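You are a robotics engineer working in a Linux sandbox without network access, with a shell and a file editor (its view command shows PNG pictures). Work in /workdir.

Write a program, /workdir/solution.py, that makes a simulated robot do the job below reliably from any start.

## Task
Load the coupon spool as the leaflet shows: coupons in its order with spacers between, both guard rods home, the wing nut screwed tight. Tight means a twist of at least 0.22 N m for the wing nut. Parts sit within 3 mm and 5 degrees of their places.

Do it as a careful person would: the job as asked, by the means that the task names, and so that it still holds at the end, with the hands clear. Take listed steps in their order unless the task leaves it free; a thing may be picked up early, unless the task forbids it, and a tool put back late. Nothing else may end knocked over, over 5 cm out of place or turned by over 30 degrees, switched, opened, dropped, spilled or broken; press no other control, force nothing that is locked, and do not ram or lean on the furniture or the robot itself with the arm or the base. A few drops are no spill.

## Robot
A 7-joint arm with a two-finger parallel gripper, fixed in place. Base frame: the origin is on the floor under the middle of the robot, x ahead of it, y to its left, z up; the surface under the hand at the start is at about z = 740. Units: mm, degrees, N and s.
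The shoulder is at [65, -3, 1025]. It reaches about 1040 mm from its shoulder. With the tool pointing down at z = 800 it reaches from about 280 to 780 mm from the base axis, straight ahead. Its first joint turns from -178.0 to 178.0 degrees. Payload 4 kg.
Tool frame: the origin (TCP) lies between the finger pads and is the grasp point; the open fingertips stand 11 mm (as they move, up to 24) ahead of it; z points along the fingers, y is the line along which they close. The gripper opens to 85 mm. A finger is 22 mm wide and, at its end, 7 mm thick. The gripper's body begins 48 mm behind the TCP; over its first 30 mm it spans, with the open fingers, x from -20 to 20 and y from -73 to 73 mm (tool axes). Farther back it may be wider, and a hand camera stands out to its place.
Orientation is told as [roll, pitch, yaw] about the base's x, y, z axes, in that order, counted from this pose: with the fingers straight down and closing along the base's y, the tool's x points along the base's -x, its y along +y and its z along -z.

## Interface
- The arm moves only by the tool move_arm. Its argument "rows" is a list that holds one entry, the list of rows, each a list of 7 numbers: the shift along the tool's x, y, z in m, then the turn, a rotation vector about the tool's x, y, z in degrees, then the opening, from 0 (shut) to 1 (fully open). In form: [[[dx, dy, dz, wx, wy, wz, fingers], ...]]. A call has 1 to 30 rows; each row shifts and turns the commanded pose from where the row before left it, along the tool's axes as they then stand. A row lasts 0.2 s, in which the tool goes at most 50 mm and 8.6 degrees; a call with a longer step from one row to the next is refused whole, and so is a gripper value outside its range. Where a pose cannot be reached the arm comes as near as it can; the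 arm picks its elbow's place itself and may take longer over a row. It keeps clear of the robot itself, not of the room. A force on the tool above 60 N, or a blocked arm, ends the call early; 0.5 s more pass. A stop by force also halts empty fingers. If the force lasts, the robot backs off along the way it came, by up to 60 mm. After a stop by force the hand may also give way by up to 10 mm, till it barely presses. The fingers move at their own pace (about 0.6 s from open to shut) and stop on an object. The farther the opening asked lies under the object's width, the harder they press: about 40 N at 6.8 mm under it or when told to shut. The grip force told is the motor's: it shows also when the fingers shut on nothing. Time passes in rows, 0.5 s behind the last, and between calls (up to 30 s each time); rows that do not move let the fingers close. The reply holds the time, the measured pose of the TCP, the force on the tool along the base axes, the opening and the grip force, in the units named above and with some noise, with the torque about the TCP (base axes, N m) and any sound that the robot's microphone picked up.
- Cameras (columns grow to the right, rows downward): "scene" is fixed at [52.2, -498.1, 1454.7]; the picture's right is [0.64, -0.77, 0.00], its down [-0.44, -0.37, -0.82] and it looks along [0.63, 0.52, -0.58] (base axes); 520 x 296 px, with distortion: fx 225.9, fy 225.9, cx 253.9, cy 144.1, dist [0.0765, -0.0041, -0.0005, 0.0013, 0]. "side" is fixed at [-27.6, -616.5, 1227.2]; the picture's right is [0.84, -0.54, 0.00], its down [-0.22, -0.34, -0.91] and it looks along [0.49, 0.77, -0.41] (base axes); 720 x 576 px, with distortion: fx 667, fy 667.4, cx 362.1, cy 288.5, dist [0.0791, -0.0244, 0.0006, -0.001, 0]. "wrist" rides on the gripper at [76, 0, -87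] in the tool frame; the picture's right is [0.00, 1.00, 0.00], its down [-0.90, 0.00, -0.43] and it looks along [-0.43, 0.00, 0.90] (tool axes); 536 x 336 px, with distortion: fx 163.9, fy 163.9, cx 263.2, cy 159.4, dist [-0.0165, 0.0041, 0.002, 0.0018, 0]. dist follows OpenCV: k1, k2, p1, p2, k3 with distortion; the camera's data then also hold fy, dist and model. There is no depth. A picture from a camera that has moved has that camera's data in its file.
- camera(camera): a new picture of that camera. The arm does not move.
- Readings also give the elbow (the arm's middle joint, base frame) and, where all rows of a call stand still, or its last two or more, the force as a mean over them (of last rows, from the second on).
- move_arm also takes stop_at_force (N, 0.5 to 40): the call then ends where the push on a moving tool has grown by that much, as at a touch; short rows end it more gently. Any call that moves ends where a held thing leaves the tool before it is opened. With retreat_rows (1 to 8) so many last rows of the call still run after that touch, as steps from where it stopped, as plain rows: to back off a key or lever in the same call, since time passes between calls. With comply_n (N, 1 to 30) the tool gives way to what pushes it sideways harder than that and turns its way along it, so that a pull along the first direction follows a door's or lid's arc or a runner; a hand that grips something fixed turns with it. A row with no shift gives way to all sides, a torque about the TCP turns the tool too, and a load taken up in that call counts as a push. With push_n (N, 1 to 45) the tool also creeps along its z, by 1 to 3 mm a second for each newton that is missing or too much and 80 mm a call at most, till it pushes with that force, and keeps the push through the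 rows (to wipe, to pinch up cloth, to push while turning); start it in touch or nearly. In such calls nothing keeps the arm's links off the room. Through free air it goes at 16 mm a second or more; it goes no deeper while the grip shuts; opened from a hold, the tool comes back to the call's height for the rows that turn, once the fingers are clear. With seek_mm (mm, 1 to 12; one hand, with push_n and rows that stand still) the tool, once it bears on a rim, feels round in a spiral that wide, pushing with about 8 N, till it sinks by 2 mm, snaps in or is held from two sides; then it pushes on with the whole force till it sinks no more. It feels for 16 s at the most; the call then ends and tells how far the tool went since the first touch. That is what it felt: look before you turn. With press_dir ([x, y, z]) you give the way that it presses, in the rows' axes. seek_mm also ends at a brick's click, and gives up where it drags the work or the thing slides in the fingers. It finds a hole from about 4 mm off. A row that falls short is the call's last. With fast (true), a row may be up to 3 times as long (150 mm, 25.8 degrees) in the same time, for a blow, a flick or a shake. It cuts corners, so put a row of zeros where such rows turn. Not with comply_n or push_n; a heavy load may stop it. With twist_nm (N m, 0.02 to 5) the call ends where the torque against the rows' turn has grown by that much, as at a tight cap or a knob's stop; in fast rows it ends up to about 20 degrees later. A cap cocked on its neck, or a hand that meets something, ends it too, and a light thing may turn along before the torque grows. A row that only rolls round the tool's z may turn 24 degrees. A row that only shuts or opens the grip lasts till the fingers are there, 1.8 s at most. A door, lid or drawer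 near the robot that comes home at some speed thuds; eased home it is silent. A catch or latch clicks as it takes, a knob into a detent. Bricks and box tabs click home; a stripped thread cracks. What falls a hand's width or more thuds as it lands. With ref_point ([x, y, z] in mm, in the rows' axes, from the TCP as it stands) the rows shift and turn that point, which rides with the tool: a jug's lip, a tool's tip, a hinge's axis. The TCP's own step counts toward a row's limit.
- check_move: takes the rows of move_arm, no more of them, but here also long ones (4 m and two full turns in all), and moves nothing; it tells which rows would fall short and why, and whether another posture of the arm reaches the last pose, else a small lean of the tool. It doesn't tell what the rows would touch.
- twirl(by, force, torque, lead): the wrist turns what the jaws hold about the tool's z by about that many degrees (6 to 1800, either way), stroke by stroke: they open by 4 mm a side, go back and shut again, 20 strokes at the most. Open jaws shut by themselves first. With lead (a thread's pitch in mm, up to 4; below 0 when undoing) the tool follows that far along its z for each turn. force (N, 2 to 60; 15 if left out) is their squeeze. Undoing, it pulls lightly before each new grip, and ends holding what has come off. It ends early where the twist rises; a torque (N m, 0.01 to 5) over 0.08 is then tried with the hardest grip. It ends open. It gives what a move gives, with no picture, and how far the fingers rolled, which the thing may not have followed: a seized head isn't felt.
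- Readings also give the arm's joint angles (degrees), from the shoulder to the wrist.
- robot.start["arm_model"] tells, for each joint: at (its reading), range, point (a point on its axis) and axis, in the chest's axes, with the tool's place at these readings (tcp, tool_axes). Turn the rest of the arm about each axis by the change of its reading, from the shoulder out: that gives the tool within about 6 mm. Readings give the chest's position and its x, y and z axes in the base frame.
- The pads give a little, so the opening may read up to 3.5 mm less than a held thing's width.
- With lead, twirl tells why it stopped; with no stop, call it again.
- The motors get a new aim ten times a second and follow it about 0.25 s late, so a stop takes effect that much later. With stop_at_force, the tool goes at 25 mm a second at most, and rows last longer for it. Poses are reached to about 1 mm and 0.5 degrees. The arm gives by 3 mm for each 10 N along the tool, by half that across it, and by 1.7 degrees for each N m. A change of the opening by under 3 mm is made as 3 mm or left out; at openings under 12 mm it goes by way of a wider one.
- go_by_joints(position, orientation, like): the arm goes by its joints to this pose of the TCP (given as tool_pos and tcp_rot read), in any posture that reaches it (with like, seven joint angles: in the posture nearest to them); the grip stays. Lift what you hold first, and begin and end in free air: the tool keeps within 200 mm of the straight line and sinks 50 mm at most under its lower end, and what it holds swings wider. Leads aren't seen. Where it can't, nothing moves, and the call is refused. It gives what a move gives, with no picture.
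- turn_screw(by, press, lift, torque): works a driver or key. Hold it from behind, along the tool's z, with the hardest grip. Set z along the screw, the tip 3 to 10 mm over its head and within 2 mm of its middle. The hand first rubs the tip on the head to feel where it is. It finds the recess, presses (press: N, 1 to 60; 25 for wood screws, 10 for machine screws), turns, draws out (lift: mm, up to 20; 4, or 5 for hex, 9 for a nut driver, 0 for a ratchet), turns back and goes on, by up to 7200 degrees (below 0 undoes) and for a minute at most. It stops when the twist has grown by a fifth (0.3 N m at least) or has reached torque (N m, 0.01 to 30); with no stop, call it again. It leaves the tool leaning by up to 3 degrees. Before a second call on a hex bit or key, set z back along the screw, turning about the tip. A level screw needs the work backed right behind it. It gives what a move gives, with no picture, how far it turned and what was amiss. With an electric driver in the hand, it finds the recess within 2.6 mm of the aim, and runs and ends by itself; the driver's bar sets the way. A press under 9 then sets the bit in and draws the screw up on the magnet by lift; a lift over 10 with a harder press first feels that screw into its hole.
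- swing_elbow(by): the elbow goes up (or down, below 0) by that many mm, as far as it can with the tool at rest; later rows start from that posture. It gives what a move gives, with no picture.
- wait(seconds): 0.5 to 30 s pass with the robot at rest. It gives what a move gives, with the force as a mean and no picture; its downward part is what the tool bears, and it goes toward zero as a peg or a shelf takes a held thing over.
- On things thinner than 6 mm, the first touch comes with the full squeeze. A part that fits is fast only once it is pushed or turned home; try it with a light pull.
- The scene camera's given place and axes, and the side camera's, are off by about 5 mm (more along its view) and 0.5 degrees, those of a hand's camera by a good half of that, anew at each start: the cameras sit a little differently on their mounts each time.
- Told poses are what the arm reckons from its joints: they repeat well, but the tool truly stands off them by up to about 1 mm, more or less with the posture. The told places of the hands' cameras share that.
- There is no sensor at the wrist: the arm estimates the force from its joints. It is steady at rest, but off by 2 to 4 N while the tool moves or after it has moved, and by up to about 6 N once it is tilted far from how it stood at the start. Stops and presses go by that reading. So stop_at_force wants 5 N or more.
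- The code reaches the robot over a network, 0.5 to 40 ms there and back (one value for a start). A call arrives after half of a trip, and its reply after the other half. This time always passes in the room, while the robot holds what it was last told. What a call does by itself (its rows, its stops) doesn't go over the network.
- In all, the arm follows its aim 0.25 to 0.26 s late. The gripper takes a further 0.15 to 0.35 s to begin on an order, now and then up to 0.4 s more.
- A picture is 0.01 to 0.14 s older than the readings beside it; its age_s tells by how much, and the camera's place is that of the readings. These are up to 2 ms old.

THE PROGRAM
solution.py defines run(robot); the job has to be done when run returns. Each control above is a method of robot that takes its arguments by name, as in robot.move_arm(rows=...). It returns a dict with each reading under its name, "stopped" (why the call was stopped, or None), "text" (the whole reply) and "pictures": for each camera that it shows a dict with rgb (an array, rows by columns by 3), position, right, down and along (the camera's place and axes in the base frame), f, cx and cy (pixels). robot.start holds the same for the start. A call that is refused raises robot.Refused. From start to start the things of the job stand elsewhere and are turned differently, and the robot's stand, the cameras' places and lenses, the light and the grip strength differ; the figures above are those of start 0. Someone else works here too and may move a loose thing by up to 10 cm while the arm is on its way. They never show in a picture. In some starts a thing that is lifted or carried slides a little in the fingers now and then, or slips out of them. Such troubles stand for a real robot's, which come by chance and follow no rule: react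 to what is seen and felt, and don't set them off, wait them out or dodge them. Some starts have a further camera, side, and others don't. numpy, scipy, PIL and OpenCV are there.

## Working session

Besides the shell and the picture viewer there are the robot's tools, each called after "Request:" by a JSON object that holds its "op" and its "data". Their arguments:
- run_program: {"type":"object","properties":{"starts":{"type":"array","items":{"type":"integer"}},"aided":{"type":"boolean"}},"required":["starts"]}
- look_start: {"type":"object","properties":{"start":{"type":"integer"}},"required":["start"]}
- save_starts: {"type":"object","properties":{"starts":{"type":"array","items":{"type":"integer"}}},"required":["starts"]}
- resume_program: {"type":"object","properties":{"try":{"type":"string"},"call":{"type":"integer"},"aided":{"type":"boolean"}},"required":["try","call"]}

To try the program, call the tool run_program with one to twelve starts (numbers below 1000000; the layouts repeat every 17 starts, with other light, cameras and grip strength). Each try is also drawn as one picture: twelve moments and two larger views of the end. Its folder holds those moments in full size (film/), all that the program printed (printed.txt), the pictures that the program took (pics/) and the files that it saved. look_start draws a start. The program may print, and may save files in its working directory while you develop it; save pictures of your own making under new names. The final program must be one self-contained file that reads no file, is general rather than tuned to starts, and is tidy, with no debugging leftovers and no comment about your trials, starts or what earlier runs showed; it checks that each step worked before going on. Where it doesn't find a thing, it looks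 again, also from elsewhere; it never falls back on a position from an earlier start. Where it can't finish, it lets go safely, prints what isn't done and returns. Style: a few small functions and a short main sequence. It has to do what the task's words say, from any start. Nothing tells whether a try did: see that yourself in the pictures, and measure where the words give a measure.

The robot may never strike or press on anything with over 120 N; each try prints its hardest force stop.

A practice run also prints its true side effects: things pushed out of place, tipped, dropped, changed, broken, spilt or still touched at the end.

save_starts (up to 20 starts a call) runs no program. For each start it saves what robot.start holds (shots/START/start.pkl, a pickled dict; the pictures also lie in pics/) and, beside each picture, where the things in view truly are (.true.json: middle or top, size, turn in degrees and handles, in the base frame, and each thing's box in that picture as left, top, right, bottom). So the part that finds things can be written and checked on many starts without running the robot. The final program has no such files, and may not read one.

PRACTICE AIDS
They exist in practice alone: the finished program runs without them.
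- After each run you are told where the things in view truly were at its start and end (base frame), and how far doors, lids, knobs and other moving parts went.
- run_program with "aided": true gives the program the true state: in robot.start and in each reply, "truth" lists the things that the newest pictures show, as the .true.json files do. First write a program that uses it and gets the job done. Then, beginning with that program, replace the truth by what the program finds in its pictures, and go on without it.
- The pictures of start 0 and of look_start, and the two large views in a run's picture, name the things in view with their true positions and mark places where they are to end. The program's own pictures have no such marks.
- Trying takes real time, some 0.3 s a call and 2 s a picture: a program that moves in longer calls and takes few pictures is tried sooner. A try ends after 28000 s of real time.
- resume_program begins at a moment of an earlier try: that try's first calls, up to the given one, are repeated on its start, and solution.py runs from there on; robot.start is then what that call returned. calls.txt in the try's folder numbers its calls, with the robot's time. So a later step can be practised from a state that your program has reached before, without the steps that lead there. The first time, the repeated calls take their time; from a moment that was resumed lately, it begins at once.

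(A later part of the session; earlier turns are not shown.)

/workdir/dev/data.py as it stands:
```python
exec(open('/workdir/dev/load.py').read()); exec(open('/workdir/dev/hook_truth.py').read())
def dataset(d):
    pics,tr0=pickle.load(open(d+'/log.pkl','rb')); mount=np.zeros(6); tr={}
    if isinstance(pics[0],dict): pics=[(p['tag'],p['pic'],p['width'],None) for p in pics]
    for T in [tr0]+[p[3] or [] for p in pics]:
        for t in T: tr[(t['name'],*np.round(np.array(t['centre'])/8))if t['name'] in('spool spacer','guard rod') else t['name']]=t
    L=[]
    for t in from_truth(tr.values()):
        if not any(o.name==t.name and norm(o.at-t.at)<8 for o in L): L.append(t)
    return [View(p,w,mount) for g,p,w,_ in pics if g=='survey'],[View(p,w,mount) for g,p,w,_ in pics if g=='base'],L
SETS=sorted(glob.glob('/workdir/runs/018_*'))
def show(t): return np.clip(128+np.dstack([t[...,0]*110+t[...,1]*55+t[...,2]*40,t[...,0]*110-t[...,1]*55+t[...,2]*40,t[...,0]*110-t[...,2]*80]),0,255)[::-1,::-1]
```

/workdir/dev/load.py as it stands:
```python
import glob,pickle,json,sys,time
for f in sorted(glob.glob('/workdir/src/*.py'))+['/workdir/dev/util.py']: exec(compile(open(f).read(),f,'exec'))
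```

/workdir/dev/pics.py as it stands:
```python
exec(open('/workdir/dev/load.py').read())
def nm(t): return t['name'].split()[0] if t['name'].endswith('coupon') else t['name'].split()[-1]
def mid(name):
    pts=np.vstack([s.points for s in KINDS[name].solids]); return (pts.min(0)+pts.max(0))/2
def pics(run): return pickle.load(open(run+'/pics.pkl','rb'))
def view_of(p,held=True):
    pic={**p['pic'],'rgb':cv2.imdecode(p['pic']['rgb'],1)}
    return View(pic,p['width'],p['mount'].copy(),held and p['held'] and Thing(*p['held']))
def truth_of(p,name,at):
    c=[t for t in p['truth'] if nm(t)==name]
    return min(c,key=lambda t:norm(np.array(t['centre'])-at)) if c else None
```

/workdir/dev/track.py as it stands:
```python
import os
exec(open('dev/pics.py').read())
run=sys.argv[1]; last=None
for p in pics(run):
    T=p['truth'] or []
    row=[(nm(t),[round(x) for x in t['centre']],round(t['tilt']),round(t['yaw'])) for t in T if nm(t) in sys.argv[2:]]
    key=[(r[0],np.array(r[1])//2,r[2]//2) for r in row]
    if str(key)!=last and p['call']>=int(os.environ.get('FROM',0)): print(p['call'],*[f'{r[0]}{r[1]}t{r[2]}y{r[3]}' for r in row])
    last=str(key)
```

```bash
cd /workdir && cat dev/t.py; cat dev/test_plan.py; ls runs/044_start133; cat runs/044_start133/printed.txt | head -50; cat runs/044_start133/log.txt | head -150
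```

```text
import os; os.environ['OMP_NUM_THREADS']=os.environ['OPENBLAS_NUM_THREADS']='1'
exec(open('dev/pics.py').read())
from multiprocessing import Pool
def one(run):
    try: P=pics(run)
    except Exception: return []
    out=[]
    for a,b in zip(P,P[1:]):
        if not b['things'] or not b['truth'] or b['held']: continue
        T=[Thing(n,q.copy()) for n,q in b['things']]
        for t in T:
            if t.name in('nut','spacer') and not t.upright:
                va,vb=view_of(a),view_of(b)
                if norm((t.middle-vb.tool[:3,3])[:2])<35 and vb.tool[2,3]<820 and norm((t.middle-va.tool[:3,3])[:2])<60:
                    fit([t],[va,vb],T,np.array([8,8,8,10,10,8]),(3,2,2,1.5,1.5,1.5))
                    ctr=placed(t.pose,mid(t.name)); tr=truth_of(b,t.name,ctr)
                    out.append(f"{run[5:]}:{b['call']} {t.name} h {t.middle[2]-740:.1f} q {quality(t,[va],T):.2f} {quality(t,[vb],T):.2f} err {(ctr-tr['centre']).round(1)} tilt {np.degrees(np.arccos(t.pose[2,2])):.1f}/{tr['tilt']} yaw {wrap(bearing(t.pose[:3,0])-tr['yaw'],180):.1f}")
    return out
with Pool(2) as p:
    for r in p.imap(one,sorted(glob.glob('runs/03[3-9]*')+glob.glob('runs/04*'))):
        for l in r: print(l,flush=True)
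import os; os.environ['OMP_NUM_THREADS']=os.environ['OPENBLAS_NUM_THREADS']='1'
exec(open('dev/load.py').read())
from multiprocessing import Pool
class R: start=dict(tool_pos=[300,300,1080],tcp_rot=[0,0,0],width=85)
def layout(k):
    cell=Cell(R); cell.loose=[Thing(*t) for t in pickle.load(open(f'/workdir/tmp/layout{k}.pkl','rb'))]; cell.free=pickle.load(open(f'/workdir/tmp/free{k}.pkl','rb')); return cell
def advance(cell,t):
    cell.loose.remove(t); cell.fitted[t]=seat(cell,t.name)[0]; follow_base(cell)
def describe(cell,t,depth=0):
    try: g=plan_grip(cell,t)
    except Trouble: return f'{t.name[:3]} FAIL@{t.at.round()}'
    tool=grip_pose(cell,t,g); load=Thing(t.name,inv(tool)@t.pose); 
    tag=('' if g.hold is t.kind.holds[0] else 'H')+('T' if g.spare<16 else '')+('A' if g.aside else '')
    if not (goes_on(t,load,g) and plan_place(cell,load,g)[0]<np.inf):
        cell.loose.remove(t); cell.held,cell.grip,cell.origin=load,g,t.pose; cell.arm.opening=g.hold.width-8
        try: b=plan_set_down(cell); r=f'{t.name[:3]}{tag} L{g.lean} s{to_polar(tool)[3]:.0f}/{to_polar(b)[3]:.0f} j{wrist_joints(b)[:2].round().astype(int)} t{righting_cost(load)/2:.0f}'
        except Trouble: r='NOROOM'; b=None
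        cell.loose.append(t); cell.held=None
        if b is not None and righting_cost(load)==np.inf and depth<2: t.pose=b@load.pose; r+=' -> '+describe(cell,t,depth+1)
        return r
    c,turn=plan_place(cell,load,g)
    a,b=to_polar(tool),to_polar(place_pose(cell,load,turn,0))
    room=clearance(tool,g.hold.width+16,[o for o in cell.things if o is not t]); pull=norm((in_reach(raised(tool,CLEAR))-tool)[:2,3])
    if g.lean==0 and abs(a[3])<50 and room>8 and abs(b[3])<50 and pull<1: return ''
    return f'{t.name[:3]}{tag} L{g.lean}/{b[5]:.0f} s{a[3]:.0f}/{b[3]:.0f}'+(f' room{room:.0f}' if room<8 else '')+(f' pull{pull:.0f}' if pull>1 else '')+(' W' if g.hold.width==44 else '')
def one(k):
    cell=layout(k); out=[]; t0=time.time()
    for n in STEPS:
        c=[t for t in cell.loose if t.name==n]
        if not c: out.append(n+' MISSING'); break
        t=min(c,key=lambda t:norm(t.at-cell.base.at)); out.append(describe(cell,t)); advance(cell,t)
    return f'{k}: '+' | '.join(filter(None,out))+f' {time.time()-t0:.0f}s'
if __name__=='__main__':
    with Pool(2) as p:
        for r in p.map(one,range(17)): print(r)
calls.txt
film
film.png
log.txt
pics
pics.pkl
printed.txt
solution.py
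state_108.pkl
state_127.pkl
state_146.pkl
state_165.pkl
state_184.pkl
state_203.pkl
state_222.pkl
state_241.pkl
state_260.pkl
state_280.pkl
state_29.pkl
state_299.pkl
state_318.pkl
state_355.pkl
state_426.pkl
state_497.pkl
state_539.pkl
state_583.pkl
state_622.pkl
state_65.pkl
state_89.pkl
tiles0.jpg
tiles1.jpg
tiles10.jpg
tiles2.jpg
tiles3.jpg
tiles4.jpg
tiles5.jpg
tiles6.jpg
tiles7.jpg
tiles8.jpg
tiles9.jpg
Trouble with the copper: the part slipped out of the fingers
Trouble with the nut: the part slipped out of the fingers
Trouble with the nut: the nut was not gripped squarely
Trouble with the nut: the part slipped out of the fingers
Trouble with the nut: the nut was not gripped squarely
Trouble with the nut: the nut was not gripped squarely
The spool is loaded and its nut is tight.
[0] > survey 0
[1]     mv 20  [33.5, 304.7, 1059.9] [0.2, 20.3, -84.8] F [0.3, 0.8, 1.8] T -0.03 w 85.1 0.0 j [21, -25, -44, 118, -30, 64, 39] t 4.6 
[3]     mv 10  [235.5, 250.0, 1060.1] [-0.2, 20.0, -125.1] F [-0.6, 0.3, 1.3] T 0.01 w 85.1 0.0 j [-1, -19, -37, 118, -21, 59, 27] t 7.2 
[4]     mv swing_elbow {'by': 100} [235.2, 250.2, 1060.0] [-0.2, 20.0, -125.1] F [-0.1, 0.5, 1.2] T -0.06 w 85.1 0.2 j [9, -17, -31, 118, -16, 58, 21] t 8.3 
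[6]     mv 10  [355.5, 78.6, 1059.7] [0.0, 19.8, -164.9] F [-0.8, 1.6, 0.9] T -0.06 w 85.1 0.0 j [-8, -14, -16, 119, -8, 56, 10] t 10.9 
[8]     mv 10  [337.6, -129.0, 1059.8] [0.0, 20.0, 155.2] F [1.2, 1.5, 0.4] T -0.17 w 85.1 0.0 j [-25, -14, 0, 119, 0, 55, 0] t 13.4 
[10]     mv 11  [573.4, -186.9, 1060.0] [0.1, 19.9, 159.9] F [-0.6, 0.7, 0.3] T -0.08 w 85.1 0.2 j [-20, 19, 0, 84, 0, 57, 0] t 16.2 
[12]     mv 10  [603.6, 47.8, 1060.2] [-0.3, 19.9, -175.2] F [1.0, 0.9, 1.6] T -0.09 w 85.1 0.0 j [-4, 19, -12, 84, 5, 57, -4] t 18.8 
[14]     mv 10  [533.0, 272.7, 1059.9] [0.1, 20.0, -150.1] F [0.0, 0.8, 1.1] T -0.04 w 85.1 0.0 j [16, 20, -20, 84, 10, 57, -8] t 21.3 
[15]     mv swing_elbow {'by': 100} [533.1, 272.7, 1060.0] [0.1, 20.0, -150.1] F [0.0, 0.7, 1.1] T -0.04 w 85.1 0.0 j [16, 20, -20, 84, 10, 57, -8] t 22.1 
[17]     mv 10  [372.8, 446.8, 1059.4] [0.3, 19.9, -125.1] F [0.4, 0.5, 1.3] T -0.01 w 85.1 0.1 j [36, 21, -28, 84, 14, 58, -11] t 24.7 
[18]     mv swing_elbow {'by': 100} [372.9, 447.0, 1059.8] [0.2, 19.9, -125.1] F [0.1, 0.1, 1.1] T 0.03 w 85.1 0.1 j [50, 19, -7, 85, 4, 57, -3] t 26.2 
[20]     mv 10  [154.5, 537.2, 1059.3] [0.1, 20.0, -100.1] F [-0.6, 1.2, 0.2] T -0.08 w 85.1 0.1 j [68, 20, -18, 84, 8, 57, -7] t 28.7 
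[21] found base[421, 419, 740] board[249, 579, 740] holder[697, 296, 740] leaflet[633, 470, 740] 
[22]     mv 15  [420.7, 418.6, 939.5] [-0.3, -0.1, -20.6] F [-2.2, 0.3, -0.1] T -0.02 w 85.1 0.0 j [34, 41, -30, 71, 20, 73, 96] t 41.0 
[23]     mv swing_elbow {'by': 100} [420.7, 418.5, 939.6] [-0.2, -0.1, -20.7] F [-1.2, -0.5, 0.5] T -0.07 w 85.1 0.0 j [37, 40, -23, 72, 16, 71, 99] t 42.0 
[25]     mv 18  [421.0, 418.6, 939.6] [-0.2, 0.0, -130.7] F [0.2, 0.7, -0.5] T -0.06 w 85.1 0.0 j [51, 38, 4, 72, -2, 70, 2] t 46.2 
[27]     mv 18  [420.6, 418.6, 939.9] [-0.3, 0.0, 119.7] F [-0.5, 1.6, 0.3] T -0.08 w 85.1 0.1 j [65, 39, 30, 74, -20, 72, -95] t 50.4 
[28]     mv swing_elbow {'by': 100} [421.0, 418.8, 939.7] [-0.2, 0.0, 119.2] F [0.6, 1.9, 0.0] T -0.13 w 85.1 0.1 j [62, 39, 24, 73, -15, 71, -99] t 51.4 
[29] found bar[153, 382, 740] 
[29]   q base 0.83 at [420.57 415.2  740.  ] tilt 0.0 yaw -60.7 err [0.57 0.2  6.75] true tilt 0 yaw 119.0 
[29]   q base 0.86 at [420.57 415.2  740.  ] tilt 0.0 yaw -60.7 err [0.57 0.2  6.75] true tilt 0 yaw 119.0 
[29]   q base 0.91 at [420.57 415.2  740.  ] tilt 0.0 yaw -60.7 err [0.57 0.2  6.75] true tilt 0 yaw 119.0 
[29] found base[421, 415, 740] board[251, 574, 740] holder[696, 292, 740] leaflet[633, 467, 740] 
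[29] found copper[259, 515, 762] brass[165, 534, 762] coated[310, 581, 762] aluminium[217, 601, 762] bar[154, 378, 740] nut[561, 219, 749]L spacer[420, 192, 740] spacer[378, 176, 740] spacer[623, 175, 740] spacer[379, 244, 740] spacer[602, 104, 740] scaled[268, 667, 762] rod[686, 318, 874] rod[711, 264, 874] 
[29] > fit_part copper False
[29] > pick copper
[29] > plan_grip copper
[29] < plan_grip (48, array([0. , 0. , 2.5]), 345, 0, 16, 0)
[30]     mv 21  [259.3, 515.3, 936.0] [-0.2, -0.2, -105.0] F [-0.1, 1.5, 0.6] T 0.07 w 85.1 0.1 j [63, 39, -11, 72, 7, 70, 1] t 75.2 
[31]   q copper 1.00 at [258.95 514.8  762.  ] tilt 0.0 yaw 0.3 err [-0.05 -0.2   0.51] true tilt 0 yaw 143.0 
[31]   q base 0.86 at [420.76 414.75 740.  ] tilt 0.0 yaw -60.9 err [ 0.76 -0.25  6.75] true tilt 0 yaw 119.0 
[32]     mv 5  [259.2, 514.9, 808.9] [0.1, 0.1, -104.4] F [-1.2, 1.8, 0.8] T -0.08 w 64.4 0.1 j [63, 47, -10, 82, 9, 52, 0] t 76.9 
[33]   q copper 0.70 at [258.87 514.85 762.  ] tilt 0.0 yaw 0.9 err [-0.13 -0.15  0.51] true tilt 0 yaw 143.0 
[34]     mv 2  [258.9, 514.4, 805.5] [0.1, 0.1, -103.9] F [-0.7, 2.1, 1.2] T 0.1 w 64.1 0.1 j [63, 47, -10, 82, 10, 51, 0] t 77.8 
[35]     mv 7 {'stop_at_force': 7} [259.3, 515.1, 777.6] [0.1, 0.1, -104.0] F [-1.2, 1.0, 0.9] T 0.02 w 64.1 0.0 j [63, 50, -10, 83, 10, 48, 0] t 79.8 
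[36]     mv 1  [259.3, 515.1, 777.8] [0.1, 0.1, -103.9] F [-1.4, 1.1, 1.0] T 0.02 w 49.1 18.4 j [63, 50, -10, 83, 10, 48, 0] t 80.9 
[37]     mv 7  [258.5, 514.9, 822.8] [0.1, 0.1, -103.9] F [-0.3, 0.4, -0.4] T -0.08 w 40.0 0.1 j [63, 46, -10, 81, 9, 54, 0] t 82.8 STOP stopped in row 7: the held thing left the tool; the commanded pose is now the measured one
[37] PRINT Trouble with the copper: the part slipped out of the fingers
[37] > survey 1
[38]     mv 15  [70.8, 305.5, 1059.6] [-0.1, 20.1, -92.2] F [0.9, 1.7, 0.1] T 0.01 w 85.1 0.2 j [62, -15, -18, 119, -8, 55, 11] t 86.3 
[40]     mv 10  [264.5, 226.9, 1059.3] [0.1, 20.2, -132.0] F [-1.7, 0.4, -0.3] T -0.23 w 85.1 0.1 j [46, -14, -2, 120, -1, 55, 1] t 88.9 
[42]     mv 10  [362.9, 42.2, 1060.0] [0.1, 19.9, -172.2] F [0.2, 0.8, -0.8] T 0.0 w 85.1 0.0 j [28, -15, 15, 120, 7, 55, -8] t 91.4 
[44]     mv 10  [319.2, -162.3, 1059.8] [0.1, 19.9, 148.0] F [-0.4, 1.6, 1.2] T -0.17 w 85.1 0.1 j [10, -18, 29, 120, 16, 57, -19] t 94.0 
[45]     mv swing_elbow {'by': 100} [319.4, -162.2, 1059.8] [0.1, 20.0, 148.0] F [-0.5, 0.8, 0.7] T -0.06 w 85.1 0.1 j [-7, -16, 18, 120, 9, 56, -10] t 95.4 
[47]     mv 11  [546.2, -247.6, 1059.3] [-0.2, 19.8, 152.9] F [-0.9, 1.0, -1.2] T -0.11 w 85.1 0.0 j [-10, 19, 24, 85, -11, 58, 9] t 98.1 
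[48]     mv swing_elbow {'by': 100} [546.0, -247.6, 1059.4] [-0.2, 19.8, 152.8] F [-0.9, 1.0, -1.2] T -0.11 w 85.1 0.0 j [-10, 19, 24, 85, -11, 58, 9] t 98.9 
[50]     mv 10  [605.6, -19.4, 1060.2] [0.1, 19.8, 178.0] F [-1.5, 0.2, 1.0] T -0.04 w 85.1 0.0 j [7, 19, 14, 85, -6, 57, 5] t 101.5 
[52]     mv 10  [562.2, 213.1, 1059.6] [0.0, 20.1, -157.0] F [-0.4, 1.2, -0.3] T -0.12 w 85.1 0.0 j [25, 18, 3, 85, -1, 56, 1] t 104.0 
[54]     mv 10  [425.4, 405.9, 1059.6] [0.2, 20.1, -132.1] F [0.2, 0.3, -0.2] T 0.05 w 85.1 0.1 j [43, 19, -7, 85, 4, 56, -3] t 106.6 
[56]     mv 10  [219.6, 521.4, 1059.9] [0.1, 19.8, -107.0] F [-0.8, 0.4, -0.8] T -0.09 w 85.1 0.1 j [61, 20, -17, 84, 8, 57, -6] t 109.2 
[57] found base[421, 415, 740] board[250, 573, 740] holder[696, 292, 740] leaflet[633, 467, 740] 
[58]     mv 15  [420.9, 415.4, 939.8] [0.1, 0.0, -28.0] F [0.6, 1.4, 0.2] T -0.04 w 85.1 0.1 j [33, 41, -30, 72, 20, 72, 89] t 117.5 
[59]     mv swing_elbow {'by': 100} [420.8, 415.4, 939.7] [0.1, 0.0, -28.1] F [0.5, 1.6, 0.1] T -0.17 w 85.1 0.1 j [37, 40, -23, 72, 15, 71, 92] t 118.6 
[61]     mv 18  [421.3, 415.7, 939.7] [-0.2, 0.1, -137.8] F [-0.3, -0.2, 1.2] T 0.03 w 85.1 0.0 j [51, 37, 5, 73, -3, 70, -4] t 122.7 
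[63]     mv 18  [420.6, 415.5, 939.4] [-0.1, -0.1, 112.0] F [-1.0, 2.0, 0.4] T -0.06 w 85.1 0.0 j [65, 39, 30, 74, -20, 72, -103] t 126.9 
[64]     mv swing_elbow {'by': 100} [420.6, 415.5, 939.6] [-0.1, -0.1, 112.0] F [-1.0, 0.7, 0.3] T 0.08 w 85.1 0.0 j [62, 38, 24, 74, -16, 71, -105] t 127.9 
[65] found copper[259, 516, 762] brass[165, 534, 762] coated[310, 581, 762] aluminium[217, 600, 762] bar[154, 378, 740] nut[561, 219, 749]L spacer[420, 192, 740] spacer[379, 244, 740] spacer[623, 175, 740] spacer[378, 176, 740] spacer[603, 104, 740] scaled[268, 666, 762] rod[686, 318, 874] rod[711, 264, 874] 
[65] > fit_part copper True
[65] > confirm copper 0.42
[66]     mv 19  [420.5, 415.6, 940.2] [0.3, 0.1, -131.1] F [0.0, 1.7, -2.1] T -0.01 w 85.1 0.0 j [46, 38, -5, 73, 4, 70, -3] t 138.9 
[67]   q base 0.84 at [420.27 415.03 740.  ] tilt 0.0 yaw -60.8 err [0.27 0.03 6.75] true tilt 0 yaw 119.0 
[67]   q copper 0.17 at [419.77 412.04 770.5 ] tilt 0.0 yaw -60.5 err [ 160.77 -103.96    9.01] true tilt 0 yaw 136.0 
[68]     mv 16  [420.7, 415.2, 939.7] [0.0, 0.0, -41.0] F [-1.0, 2.7, 1.5] T -0.14 w 85.1 0.1 j [35, 40, -27, 72, 18, 72, 77] t 142.8 
[69]     mv swing_elbow {'by': 100} [420.7, 415.1, 939.9] [0.0, 0.0, -41.0] F [-0.8, 3.4, 1.1] T -0.15 w 85.1 0.0 j [38, 39, -20, 72, 13, 71, 80] t 143.9 
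[70]   q base 0.82 at [420.59 415.03 740.  ] tilt 0.0 yaw -60.7 err [0.59 0.03 6.75] true tilt 0 yaw 119.0 
[70]   q copper 0.30 at [422.7  414.29 770.5 ] tilt 0.0 yaw -60.5 err [ 163.7  -101.71    9.01] true tilt 0 yaw 136.0 
[70] < confirm False
[70] > pick copper
[70] > plan_grip copper
[70] < plan_grip (48, array([0. , 0. , 2.5]), 315, 0, 16, 0)
[71]     mv 16  [259.2, 515.7, 936.0] [-0.2, -0.2, -135.3] F [0.7, 1.0, -0.9] T -0.04 w 85.1 0.0 j [70, 38, 3, 73, -2, 69, -22] t 148.2 
[72]   q copper 0.93 at [259.27 515.32 762.  ] tilt 0.0 yaw -0.2 err [ 0.27 -0.68  0.51] true tilt 0 yaw 136.0 
[72]   q base 0.86 at [420.31 414.74 740.  ] tilt 0.0 yaw -60.8 err [ 0.3  -0.26  6.75] true tilt 0 yaw 119.0 
[73]     mv 5  [259.2, 515.2, 809.1] [-0.2, -0.2, -135.3] F [-1.1, 0.4, 0.0] T 0.04 w 64.4 0.1 j [70, 47, 2, 82, -2, 52, -22] t 149.9 
[74]   q copper 0.76 at [258.97 515.25 762.  ] tilt 0.0 yaw -0.1 err [-0.03 -0.75  0.51] true tilt 0 yaw 136.0 
[75]     mv 2  [258.7, 514.6, 805.5] [0.2, 0.1, -135.2] F [-1.4, 1.2, -0.3] T 0.05 w 64.4 0.1 j [70, 47, 2, 82, -2, 51, -23] t 150.9 
[76]     mv 7 {'stop_at_force': 7} [258.8, 515.5, 777.9] [0.2, 0.2, -135.3] F [0.4, 1.6, 2.3] T 0.02 w 64.4 0.0 j [70, 49, 2, 83, -2, 48, -23] t 152.8 
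[77]     mv 1  [258.8, 515.6, 778.1] [0.1, 0.2, -135.3] F [0.4, 1.6, 2.1] T 0.01 w 48.4 20.7 j [70, 49, 2, 83, -2, 48, -23] t 154.4 
[78]     mv 7  [258.7, 515.6, 822.8] [0.1, 0.2, -135.3] F [-1.9, 2.3, 0.2] T -0.02 w 48.4 20.1 j [70, 45, 2, 81, -2, 53, -23] t 156.4 
[78] > line_up (0, 0)
[79]     mv 13  [470.9, 415.4, 947.6] [0.1, 0.1, -135.7] F [-2.2, 0.4, 1.2] T -0.04 w 48.4 20.5 j [47, 42, 4, 64, -3, 75, 1] t 159.6 
[80]   q base 0.93 at [420.27 415.   740.  ] tilt 0.0 yaw -60.9 err [0.27 0.   6.75] true tilt 0 yaw 119.0 
[80]   q copper 0.80 at [471.07 414.2  931.18] tilt 0.4 yaw -0.4 err [ 0.06 -0.8  -1.31] true tilt 0 yaw 136.0 HELD
[80]   q copper 0.80 at [471.05 414.18 931.13] tilt 0.3 yaw -0.3 err [ 0.04 -0.82 -1.36] true tilt 0 yaw 136.0 HELD
[81]     mv 3  [420.0, 416.0, 933.4] [0.1, -0.1, -136.3] F [-0.8, 2.6, -1.0] T 0.04 w 48.4 19.6 j [51, 38, 4, 74, -2, 69, -4] t 161.1 
[82]     mv 3  [420.5, 416.4, 919.0] [0.0, -0.1, -136.3] F [-0.4, 1.7, -0.2] T -0.02 w 48.4 20.4 j [51, 39, 4, 75, -2, 67, -4] t 162.2 
[83]   q base 0.87 at [420.22 414.91 740.  ] tilt 0.0 yaw -60.9 err [ 0.22 -0.1   6.75] true tilt 0 yaw 119.0 
[84]     mv 2  [420.9, 415.4, 915.9] [0.0, -0.1, -136.3] F [-0.8, 1.8, 0.2] T -0.06 w 48.4 20.4 j [51, 39, 4, 75, -2, 66, -4] t 163.3 
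[84] < line_up 60
[84] > lower 60
[85]     mv 15 {'stop_at_force': 8} [420.6, 415.9, 847.8] [0.0, -0.1, -136.3] F [0.4, 1.4, -0.3] T -0.04 w 48.4 20.4 j [51, 43, 3, 80, -2, 57, -3] t 167.0 
[85] < lower True
[85] > let_go
[86]     mv 1  [420.3, 415.9, 849.0] [-0.2, 0.1, -136.3] F [0.6, 1.3, 0.4] T -0.18 w 60.5 0.2 j [50, 43, 3, 80, -3, 56, -3] t 168.2 
[87]     mv 3  [420.5, 416.2, 878.3] [-0.2, 0.1, -136.3] F [-1.9, 1.3, 1.0] T -0.11 w 60.5 0.1 j [50, 41, 3, 78, -2, 60, -3] t 169.3 
[87] > confirm copper
[88]     mv 6  [420.5, 414.9, 940.1] [0.0, 0.3, -130.9] F [0.4, 1.1, -0.7] T 0.04 w 85.1 0.0 j [50, 37, 2, 74, -1, 69, 1] t 171.0 
[89]   q base 0.80 at [420.24 414.88 740.  ] tilt 0.0 yaw -60.8 err [ 0.24 -0.13  6.75] true tilt 0 yaw 119.0 
[89]   q copper 0.92 at [420.49 416.13 770.5 ] tilt 0.0 yaw -60.4 err [0.49 0.13 0.01] true tilt 0 yaw 128.0 
[89] < confirm True
[89] > fit_part spacer False
[89] > pick spacer
[89] > plan_grip spacer
[89] < plan_grip (23, array([0., 0., 7.]), 30, 0, 16, 0)
[90]     mv 9  [379.2, 244.1, 943.7] [0.0, 0.1, -149.9] F [1.3, 1.7, -0.3] T -0.05 w 63.2 0.0 j [43, 19, 8, 104, -3, 57, -4] t 174.0 
[91]   q spacer 0.79 at [379.13 243.31 740.  ] tilt 0.0 yaw -90.1 err [0.13 0.31 0.01] true tilt 0 yaw 103.0 
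[91]   q base 0.87 at [420.23 414.76 740.  ] tilt 0.0 yaw -60.8 err [ 0.23 -0.24  6.75] true tilt 0 yaw 119.0 
[92]     mv 6  [378.5, 243.4, 796.7] [0.0, 0.0, -149.9] F [-0.9, 1.6, -1.0] T -0.02 w 39.2 0.0 j [41, 34, 5, 114, -6, 32, -2] t 175.9 
[93]   q spacer 0.85 at [378.93 242.97 740.  ] tilt 0.0 yaw -90.5 err [-0.07 -0.03  0.01] true tilt 0 yaw 103.0 
[94]     mv 2  [378.8, 242.6, 793.8] [0.0, 0.0, -150.4] F [-1.3, 1.8, 0.2] T -0.06 w 39.2 0.0 j [41, 34, 5, 114, -6, 31, -2] t 176.9 
[95]     mv 7 {'stop_at_force': 7} [379.0, 243.3, 765.4] [0.0, 0.0, -150.4] F [-0.4, 1.9, -0.7] T 0.07 w 39.2 0.0 j [40, 38, 4, 115, -6, 27, -2] t 178.8 
[96]     mv 1  [379.0, 243.3, 765.5] [0.0, 0.0, -150.4] F [-0.4, 1.9, -0.7] T 0.06 w 23.9 22.2 j [40, 38, 4, 115, -6, 27, -2] t 180.6 
[97]     mv 7  [378.9, 242.6, 810.7] [0.0, 0.0, -150.4] F [-0.6, 1.7, -0.3] T -0.18 w 23.9 23.1 j [42, 32, 7, 114, -6, 34, -1] t 182.5 
[97] > line_up (0, 0)
[98]     mv 14  [420.6, 465.1, 950.3] [-0.2, -0.2, -135.8] F [0.0, 0.8, 0.3] T -0.05 w 23.9 22.7 j [54, 42, 4, 61, -3, 76, -6] t 185.9 
[99]   q base 0.87 at [420.43 414.96 740.  ] tilt 0.0 yaw -60.8 err [ 0.43 -0.04  6.75] true tilt 0 yaw 119.0 
[99]   q spacer 0.79 at [420.4  464.12 923.62] tilt 2.8 yaw -75.8 err [-0.83 -1.13 -1.38] true tilt 0 yaw 117.0 HELD
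[99]   q spacer 0.80 at [420.73 464.28 923.84] tilt 4.2 yaw -75.8 err [-0.63 -1.07 -1.17] true tilt 0 yaw 117.0 HELD
[100]     mv 3  [421.6, 416.9, 943.8] [0.1, -2.8, -135.7] F [-1.5, 1.0, 0.1] T -0.05 w 23.9 22.6 j [51, 39, 4, 68, -3, 75, -3] t 187.4 
[101]     mv 3  [421.7, 416.8, 929.1] [0.1, -2.8, -135.7] F [0.2, 1.3, 1.0] T 0.1 w 23.9 22.4 j [51, 40, 4, 70, -3, 73, -3] t 188.5 
[102]   q base 0.88 at [420.33 414.82 740.  ] tilt 0.0 yaw -60.8 err [ 0.32 -0.18  6.75] true tilt 0 yaw 119.0 
[103]     mv 2  [421.8, 416.9, 926.3] [0.1, -2.8, -135.7] F [0.5, 1.3, 0.7] T -0.02 w 23.9 22.6 j [51, 40, 4, 70, -3, 72, -3] t 189.6 
[103] < line_up 345
[103] > lower 345
[104]     mv 17 {'stop_at_force': 8} [421.4, 416.2, 848.0] [0.1, -2.8, -135.7] F [-0.4, 0.8, 1.5] T 0.1 w 23.9 22.7 j [50, 45, 3, 76, -3, 61, -3] t 193.9 
[104] < lower True
[104] > let_go
[105]     mv 1  [421.4, 416.2, 848.0] [0.1, -2.8, -135.7] F [-0.4, 0.8, 1.6] T 0.1 w 34.7 0.1 j [50, 45, 3, 76, -3, 61, -3] t 195.0 
[106]     mv 4  [422.2, 416.9, 877.7] [0.1, -2.8, -135.7] F [-1.1, 0.8, -0.5] T -0.2 w 34.7 0.2 j [50, 43, 3, 74, -2, 65, -3] t 196.3 
[106] > confirm spacer
[107]     mv 6  [420.5, 414.4, 939.9] [-0.4, -0.1, -131.0] F [-1.0, 1.1, 0.8] T -0.07 w 85.1 0.0 j [50, 37, 2, 73, -1, 70, 1] t 198.0 
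[108]   q base 0.83 at [420.17 414.66 740.  ] tilt 0.0 yaw -60.9 err [ 0.17 -0.34  6.75] true tilt 0 yaw 119.0 
[108]   q spacer 0.98 at [419.89 415.44 775.5 ] tilt 0.0 yaw -60.9 err [-0.11 -0.56 -0.49] true tilt 0 yaw 110.0 
[108] < confirm True
[108] > fit_part scaled False
[108] > pick scaled
[108] > plan_grip scaled
[108] < plan_grip (48, array([0. , 0. , 2.5]), 345, 0, 16, 0)
[109]     mv 12  [263.1, 648.8, 935.9] [-0.1, -0.1, -105.0] F [-0.9, 0.2, -0.9] T -0.11 w 85.1 0.2 j [72, 61, -2, 27, 1, 92, 2] t 203.2 
[110]   q scaled 0.80 at [267.43 668.   762.  ] tilt 0.0 yaw -0.1 err [0.43 1.   0.51] true tilt 0 yaw 143.0 
[111]     mv 5  [268.1, 668.3, 809.7] [-0.1, -0.1, -105.0] F [-0.4, 2.6, 0.3] T -0.08 w 64.1 0.1 j [72, 69, -2, 32, 2, 79, 2] t 204.8 
[112]   q scaled 0.77 at [267.56 667.91 762.  ] tilt 0.0 yaw -0.5 err [0.56 0.91 0.51] true tilt 0 yaw 143.0 
[113]     mv 2  [268.0, 668.4, 805.2] [-0.1, -0.1, -105.5] F [-0.1, 1.4, 0.6] T 0.03 w 64.1 0.0 j [72, 69, -2, 32, 2, 79, 2] t 205.8 
[114]     mv 7 {'stop_at_force': 7} [268.0, 668.0, 777.6] [-0.1, -0.1, -105.5] F [1.7, 1.0, 0.7] T 0.03 w 64.1 0.1 j [72, 70, -2, 34, 2, 75, 1] t 207.7 
[115]     mv 1  [267.9, 668.1, 777.9] [-0.2, -0.1, -105.5] F [1.2, 1.0, 1.1] T 0.01 w 49.7 18.8 j [72, 70, -2, 34, 2, 75, 1] t 208.8 
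[116]     mv 7  [268.1, 667.9, 823.1] [-0.1, -0.1, -105.5] F [-0.7, 0.7, 0.6] T -0.1 w 49.7 18.9 j [72, 68, -2, 32, 2, 81, 2] t 210.7 
[116] > line_up (0, 0)
[117]     mv 15  [470.5, 414.7, 947.5] [-0.1, -0.1, -136.1] F [-1.5, 1.0, 0.1] T -0.14 w 48.8 22.4 j [46, 42, 2, 63, -2, 75, 0] t 214.3 
[118]   q base 0.97 at [419.96 415.29 740.  ] tilt 0.0 yaw -60.9 err [-0.04  0.28  6.75] true tilt 0 yaw 119.0 
```

```bash
cd /workdir && awk -F'[][]' '$2>=318' runs/044_start133/log.txt | grep -vE 'swing_elbow' | grep -E '^\[[0-9]+\] (>|<|PRINT|found|VERDICT)|q nut' | cut -c1-230 | head -90; FROM=318 python3 dev/track.py runs/044_start133 nut bar rod | cut -c1-200
```

```text
[318] < confirm True
[318] > fit_part nut False
[318] > pick nut
[318] > plan_grip nut
[318] < plan_grip (44, array([ 0. ,  0. , 17.5]), 180, -24, 16, 0)
[320]   q nut 0.84 at [562.71 218.96 749.5 ] tilt 92.0 yaw -170.0 err [0.75 0.09 0.11] true tilt 90 yaw -173.0 
[322]   q nut 0.55 at [562.07 219.64 749.5 ] tilt 91.6 yaw -173.0 err [0.69 0.85 0.19] true tilt 90 yaw -173.0 
[322]   q nut 0.51 at [560.   219.94 749.5 ] tilt 88.6 yaw -179.4 err [-0.11  1.23  0.77] true tilt 90 yaw -173.0 
[326] PRINT Trouble with the nut: the part slipped out of the fingers
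[326] > survey 1
[347] found base[422, 415, 740] board[251, 574, 740] holder[696, 292, 740] leaflet[633, 467, 740] 
[355] found nut[560, 246, 753]L 
[355] > fit_part nut True
[355] > confirm nut 0.42
[358]   q nut 0.28 at [421.42 416.52 883.  ] tilt 0.0 yaw -68.7 err [-137.58  159.52  146.3 ] true tilt 119 yaw -173.0 
[361]   q nut 0.26 at [423.11 416.58 883.  ] tilt 0.0 yaw -37.8 err [-135.89  159.58  146.3 ] true tilt 119 yaw -173.0 
[361] < confirm False
[361] > pick nut
[361] > plan_grip nut
[361] < plan_grip (44, array([ 0. ,  0. , 17.5]), 180, -24, 16, 0)
[363]   q nut 0.94 at [559.65 245.8  752.5 ] tilt 118.8 yaw -174.4 err [-0.43 -1.35 -0.95] true tilt 119 yaw -173.0 
[365]   q nut 0.64 at [560.34 244.61 752.5 ] tilt 121.5 yaw -173.1 err [ 0.05 -2.84 -1.41] true tilt 119 yaw -173.0 
[365]   q nut 0.61 at [560.89 244.67 752.5 ] tilt 122.1 yaw -168.7 err [ 0.13 -2.92 -1.51] true tilt 119 yaw -173.0 
[369] > rearrange
[371] > let_go
[373] < rearrange Thing(name='nut', pose=array([[ -0.51,   0.  ,   0.86, 428.95],
[373] > pick nut
[373] > plan_grip nut
[373] < plan_grip (44, array([ 0. ,  0. , 17.5]), 180, -24, 16, 0)
[375]   q nut 0.56 at [438.5  179.12 750.69] tilt 91.5 yaw 117.7 err [1.5  1.38 2.4 ] true tilt 119 yaw 120.0 
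[375]   q nut 0.80 at [438.22 178.46 752.5 ] tilt 117.4 yaw 118.5 err [ 0.01  0.29 -0.7 ] true tilt 119 yaw 120.0 
[375] > plan_grip nut
[375] < plan_grip (44, array([ 0. ,  0. , 17.5]), 180, -24, 16, 0)
[377]   q nut 0.86 at [438.45 178.03 752.5 ] tilt 115.4 yaw 120.1 err [ 0.26  0.19 -0.34] true tilt 119 yaw 120.0 
[379]   q nut 0.58 at [436.22 177.27 752.5 ] tilt 120.9 yaw 117.1 err [-2.26 -1.09 -1.3 ] true tilt 119 yaw 120.0 
[379]   q nut 0.69 at [435.35 176.55 752.5 ] tilt 125.7 yaw 120.8 err [-3.72 -1.82 -2.1 ] true tilt 119 yaw 120.0 
[383] > rearrange
[385] > let_go
[387] < rearrange Thing(name='nut', pose=array([[ -0.5 ,   0.05,   0.87, 429.22],
[387] > pick nut
[387] > plan_grip nut
[387] < plan_grip (44, array([ 0. ,  0. , 17.5]), 180, -24, 16, 0)
[389]   q nut 0.58 at [439.56 180.63 751.4 ] tilt 97.5 yaw 117.1 err [0.53 0.73 1.92] true tilt 119 yaw 120.0 
[389]   q nut 0.78 at [439.55 179.43 752.5 ] tilt 119.1 yaw 120.3 err [-0.92 -0.61 -1.  ] true tilt 119 yaw 120.0 
[389] > plan_grip nut
[389] < plan_grip (44, array([ 0. ,  0. , 17.5]), 180, -24, 16, 0)
[391]   q nut 0.75 at [440.38 179.12 752.5 ] tilt 118.8 yaw 121.9 err [-0.19 -0.67 -0.94] true tilt 119 yaw 120.0 
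[393]   q nut 0.65 at [437.61 178.42 752.5 ] tilt 123.1 yaw 117.6 err [-3.09 -2.04 -1.68] true tilt 119 yaw 120.0 
[393]   q nut 0.69 at [437.27 178.21 752.5 ] tilt 124.7 yaw 116.8 err [-3.56 -2.37 -1.93] true tilt 119 yaw 120.0 
[397] PRINT Trouble with the nut: the nut was not gripped squarely
[397] > survey 2
[418] found base[421, 415, 740] board[251, 574, 740] holder[696, 292, 740] leaflet[633, 467, 740] 
[426] found nut[438, 182, 753]L 
[426] > fit_part nut True
[426] > confirm nut 0.42
[428]   q nut 0.28 at [421.89 416.23 883.  ] tilt 0.0 yaw -67.9 err [-25.11 228.23 146.3 ] true tilt 119 yaw 123.0 
[431]   q nut 0.20 at [422.88 417.17 883.  ] tilt 0.0 yaw -38.0 err [-24.12 229.17 146.3 ] true tilt 119 yaw 123.0 
[431] < confirm False
[431] > pick nut
[431] > plan_grip nut
[431] < plan_grip (44, array([ 0. ,  0. , 17.5]), 180, -24, 16, 0)
[433]   q nut 0.79 at [438.85 181.05 752.5 ] tilt 116.0 yaw 124.8 err [ 0.22 -1.2  -0.45] true tilt 119 yaw 123.0 
[435]   q nut 0.60 at [436.35 180.21 752.5 ] tilt 121.7 yaw 125.2 err [-2.7  -2.38 -1.43] true tilt 119 yaw 123.0 
[435]   q nut 0.65 at [435.84 180.15 752.5 ] tilt 124.4 yaw 122.4 err [-3.32 -2.81 -1.89] true tilt 119 yaw 123.0 
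[439] > rearrange
[441] > let_go
[443] < rearrange Thing(name='nut', pose=array([[  0.02,  -0.01,   1.  , 487.89],
[443] > pick nut
[443] > plan_grip nut
[443] < plan_grip (44, array([ 0. ,  0. , 17.5]), 180, -24, 16, 0)
[445]   q nut 0.48 at [498.05 179.1  750.69] tilt 92.0 yaw 92.7 err [ 0.33 -0.37  2.3 ] true tilt 119 yaw 89.0 
[445]   q nut 0.77 at [497.63 180.   752.5 ] tilt 119.3 yaw 89.8 err [-1.52 -0.06 -1.03] true tilt 119 yaw 89.0 
[445] > plan_grip nut
[445] < plan_grip (44, array([ 0. ,  0. , 17.5]), 180, -24, 16, 0)
[447]   q nut 0.78 at [497.85 179.8  752.5 ] tilt 118.9 yaw 90.0 err [-1.26 -0.18 -0.96] true tilt 119 yaw 89.0 
[449]   q nut 0.72 at [495.56 179.94 752.5 ] tilt 124.0 yaw 87.9 err [-4.07 -0.26 -1.81] true tilt 119 yaw 89.0 
[453] > rearrange
[455] > let_go
[457] < rearrange Thing(name='nut', pose=array([[ -0.72,   0.04,   0.69, 431.77],
[457] > pick nut
[457] > plan_grip nut
[457] < plan_grip (44, array([ 0. ,  0. , 17.5]), 180, -32, 16, 0)
[459]   q nut 0.72 at [439.3  178.91 751.06] tilt 92.2 yaw 135.9 err [1.16 2.02 2.63] true tilt 119 yaw 135.0 
[461]   q nut 0.49 at [438.45 178.52 751.06] tilt 96.7 yaw 132.6 err [0.67 1.16 1.74] true tilt 119 yaw 135.0 
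[461]   q nut 0.60 at [435.45 175.59 752.5 ] tilt 124.7 yaw 134.2 err [-3.96 -2.86 -1.93] true tilt 119 yaw 135.0 
[461] > plan_grip nut
[461] < plan_grip (44, array([ 0. ,  0. , 17.5]), 180, -32, 16, 0)
[463]   q nut 0.78 at [437.61 176.98 752.5 ] tilt 123.1 yaw 133.4 err [-1.65 -1.37 -1.67] true tilt 119 yaw 135.0 
[465]   q nut 0.65 at [435.75 175.36 752.5 ] tilt 127.9 yaw 130.9 err [-3.79 -3.5  -2.44] true tilt 119 yaw 135.0 
[465]   q nut 0.59 at [436.56 175.77 752.5 ] tilt 125.1 yaw 135.9 err [-2.99 -2.61 -2.  ] true tilt 119 yaw 135.0 
318 bar[421, 416, 871]t0y119 rod[450, 363, 820]t0y130 rod[391, 468, 820]t0y154 nut[560, 230, 749]t90y-173
329 bar[421, 416, 871]t0y119 rod[450, 363, 820]t0y130 rod[391, 468, 820]t0y154 nut[559, 257, 748]t119y-173
375 bar[421, 416, 871]t0y119 rod[450, 363, 820]t0y130 rod[391, 468, 820]t0y154 nut[447, 183, 748]t119y120
389 bar[421, 416, 871]t0y119 rod[450, 363, 820]t0y130 rod[391, 468, 820]t0y154 nut[449, 185, 748]t119y120
399 bar[421, 416, 871]t0y119 rod[450, 363, 820]t0y130 rod[391, 468, 820]t0y154 nut[447, 188, 748]t119y123
445 bar[421, 416, 871]t0y119 rod[450, 363, 820]t0y130 rod[391, 468, 820]t0y154 nut[509, 180, 748]t119y89
459 bar[421, 416, 871]t0y119 rod[450, 363, 820]t0y130 rod[391, 468, 820]t0y154 nut[446, 185, 748]t119y135
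471 bar[421, 416, 871]t0y119 rod[450, 363, 820]t0y130 rod[391, 468, 820]t0y154 nut[442, 186, 748]t119y142
512 bar[421, 416, 871]t0y119 rod[450, 363, 820]t0y130 rod[391, 468, 820]t0y154 nut[440, 187, 748]t119y145
554 bar[421, 416, 871]t0y119 rod[450, 363, 820]t0y130 rod[391, 468, 820]t0y154 nut[437, 188, 748]t119y154
593 bar[420, 415, 871]t0y121 rod[451, 363, 821]t0y131 rod[390, 467, 820]t1y136 nut[437, 188, 748]t119y154
605 bar[421, 415, 871]t0y58 rod[389, 364, 820]t0y61 rod[453, 466, 820]t0y91 nut[559, 195, 752]t0y-177
613 bar[421, 415, 871]t0y58 rod[389, 364, 820]t0y61 rod[453, 466, 820]t0y91 nut[393, 458, 937]t0y-136
616 bar[421, 415, 871]t0y58 rod[389, 364, 820]t0y61 rod[453, 466, 820]t0y91 nut[419, 415, 914]t1y-136
622 bar[421, 415, 871]t0y58 rod[389, 364, 820]t0y61 rod[453, 466, 820]t0y91 nut[420, 415, 895]t0y-136
635 bar[419, 413, 873]t13y133 rod[467, 376, 829]t12y170 rod[396, 465, 825]t24y158 nut[420, 413, 895]t0y-135
653 bar[419, 413, 873]t10y125 rod[463, 373, 828]t17y170 rod[400, 468, 827]t20y156 nut[420, 413, 895]t0y121
685 bar[419, 413, 872]t9y123 rod[462, 372, 828]t18y169 rod[402, 468, 827]t19y154 nut[420, 413, 893]t0y129
702 bar[419, 412, 872]t9y121 rod[462, 371, 827]t19y168 rod[403, 469, 827]t19y154 nut[420, 413, 893]t0y-57
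718 bar[419, 412, 872]t9y121 rod[462, 371, 827]t19y168 rod[403, 469, 828]t19y153 nut[420, 413, 892]t0y126
734 bar[419, 412, 872]t9y121 rod[462, 371, 827]t20y167 rod[403, 469, 828]t18y152 nut[420, 413, 892]t0y-52
750 bar[419, 412, 872]t9y121 rod[462, 372, 827]t20y166 rod[403, 469, 828]t18y152 nut[420, 413, 891]t0y130
766 bar[420, 412, 872]t8y120 rod[461, 371, 827]t20y164 rod[404, 469, 828]t18y151 nut[420, 413, 890]t0y-46
782 bar[420, 413, 872]t6y120 rod[461, 371, 828]t18y164 rod[404, 469, 828]t18y150 nut[420, 413, 890]t0y139
797 bar[421, 413, 871]t4y119 rod[460, 369, 828]t17y164 rod[404, 470, 828]t17y150 nut[420, 413, 889]t0y-14
800 bar[421, 413, 871]t4y119 rod[459, 369, 828]t17y164 rod[404, 470, 828]t17y149 nut[420, 413, 889]t0y-30
809 bar[420, 413, 871]t4y123 rod[462, 370, 829]t15y164 rod[399, 468, 828]t16y155 nut[420, 413, 889]t0y-30
814 bar[421, 413, 871]t4y122 rod[461, 370, 829]t15y165 rod[400, 468, 829]t15y154 nut[420, 413, 889]t0y-45
823 bar[421, 413, 871]t4y121 rod[460, 369, 829]t15y165 rod[400, 468, 829]t15y153 nut[420, 413, 889]t0y-87
826 bar[421, 413, 871]t3y121 rod[460, 369, 829]t15y165 rod[400, 468, 829]t15y153 nut[420, 413, 889]t0y-100
841 bar[421, 413, 871]t3y121 rod[459, 369, 829]t15y165 rod[401, 469, 829]t14y152 nut[420, 413, 889]t0y-173
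869 bar[421, 413, 871]t2y119 rod[458, 367, 829]t14y164 rod[401, 469, 829]t13y153 nut[420, 413, 888]t0y68
872 bar[421, 413, 871]t1y119 rod[457, 367, 829]t13y164 rod[401, 469, 829]t13y153 nut[420, 413, 888]t0y54
887 bar[421, 413, 871]t1y123 rod[459, 368, 830]t11y164 rod[397, 467, 829]t12y159 nut[420, 413, 888]t0y25
892 bar[421, 413, 871]t1y122 rod[459, 368, 830]t11y164 rod[397, 467, 830]t12y159 nut[420, 413, 888]t0y11
895 bar[421, 413, 871]t1y121 rod[458, 368, 830]t11y165 rod[398, 467, 830]t12y159 nut[420, 413, 888]t0y-3
898 bar[421, 413, 871]t1y121 rod[458, 368, 830]t12y165 rod[398, 467, 830]t11y160 nut[420, 413, 888]t0y-18
901 bar[421, 413, 871]t0y121 rod[458, 367, 830]t12y165 rod[398, 468, 830]t11y160 nut[420, 413, 888]t0y-34
904 bar[421, 413, 871]t0y121 rod[458, 367, 830]t11y165 rod[398, 468, 830]t11y161 nut[420, 413, 888]t0y-49
906 bar[420, 413, 871]t1y120 rod[457, 367, 830]t12y165 rod[397, 467, 830]t11y162 nut[420, 413, 888]t0y-49
911 bar[421, 413, 871]t0y120 rod[457, 367, 830]t11y165 rod[398, 467, 830]t11y164 nut[420, 413, 888]t0y-63
914 bar[421, 413, 871]t0y120 rod[457, 367, 830]t11y165 rod[398, 468, 830]t11y164 nut[420, 413, 888]t0y-77
932 bar[421, 413, 871]t0y123 rod[458, 367, 830]t9y164 rod[396, 467, 830]t11y166 nut[420, 413, 888]t0y-101
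937 bar[421, 413, 871]t0y123 rod[458, 367, 830]t10y164 rod[396, 467, 830]t11y166 nut[420, 413, 888]t0y-111
949 bar[421, 413, 870]t0y122 rod[458, 367, 830]t10y164 rod[396, 467, 830]t11y166 nut[420, 413, 887]t0y-145
963 bar[421, 413, 870]t0y121 rod[457, 367, 830]t11y164 rod[397, 467, 830]t10y166 nut[420, 413, 887]t0y154
977 bar[423, 413, 870]t0y118 rod[458, 365, 830]t11y163 rod[401, 468, 830]t10y164 nut[422, 413, 887]t0y123
980 bar[425, 411, 871]t1y114 rod[457, 362, 831]t12y159 rod[408, 468, 831]t11y160 nut[424, 411, 888]t1y111
983 bar[427, 412, 870]t0y114 rod[458, 362, 830]t11y159 rod[410, 469, 830]t10y160 nut[427, 413, 887]t0y110
```

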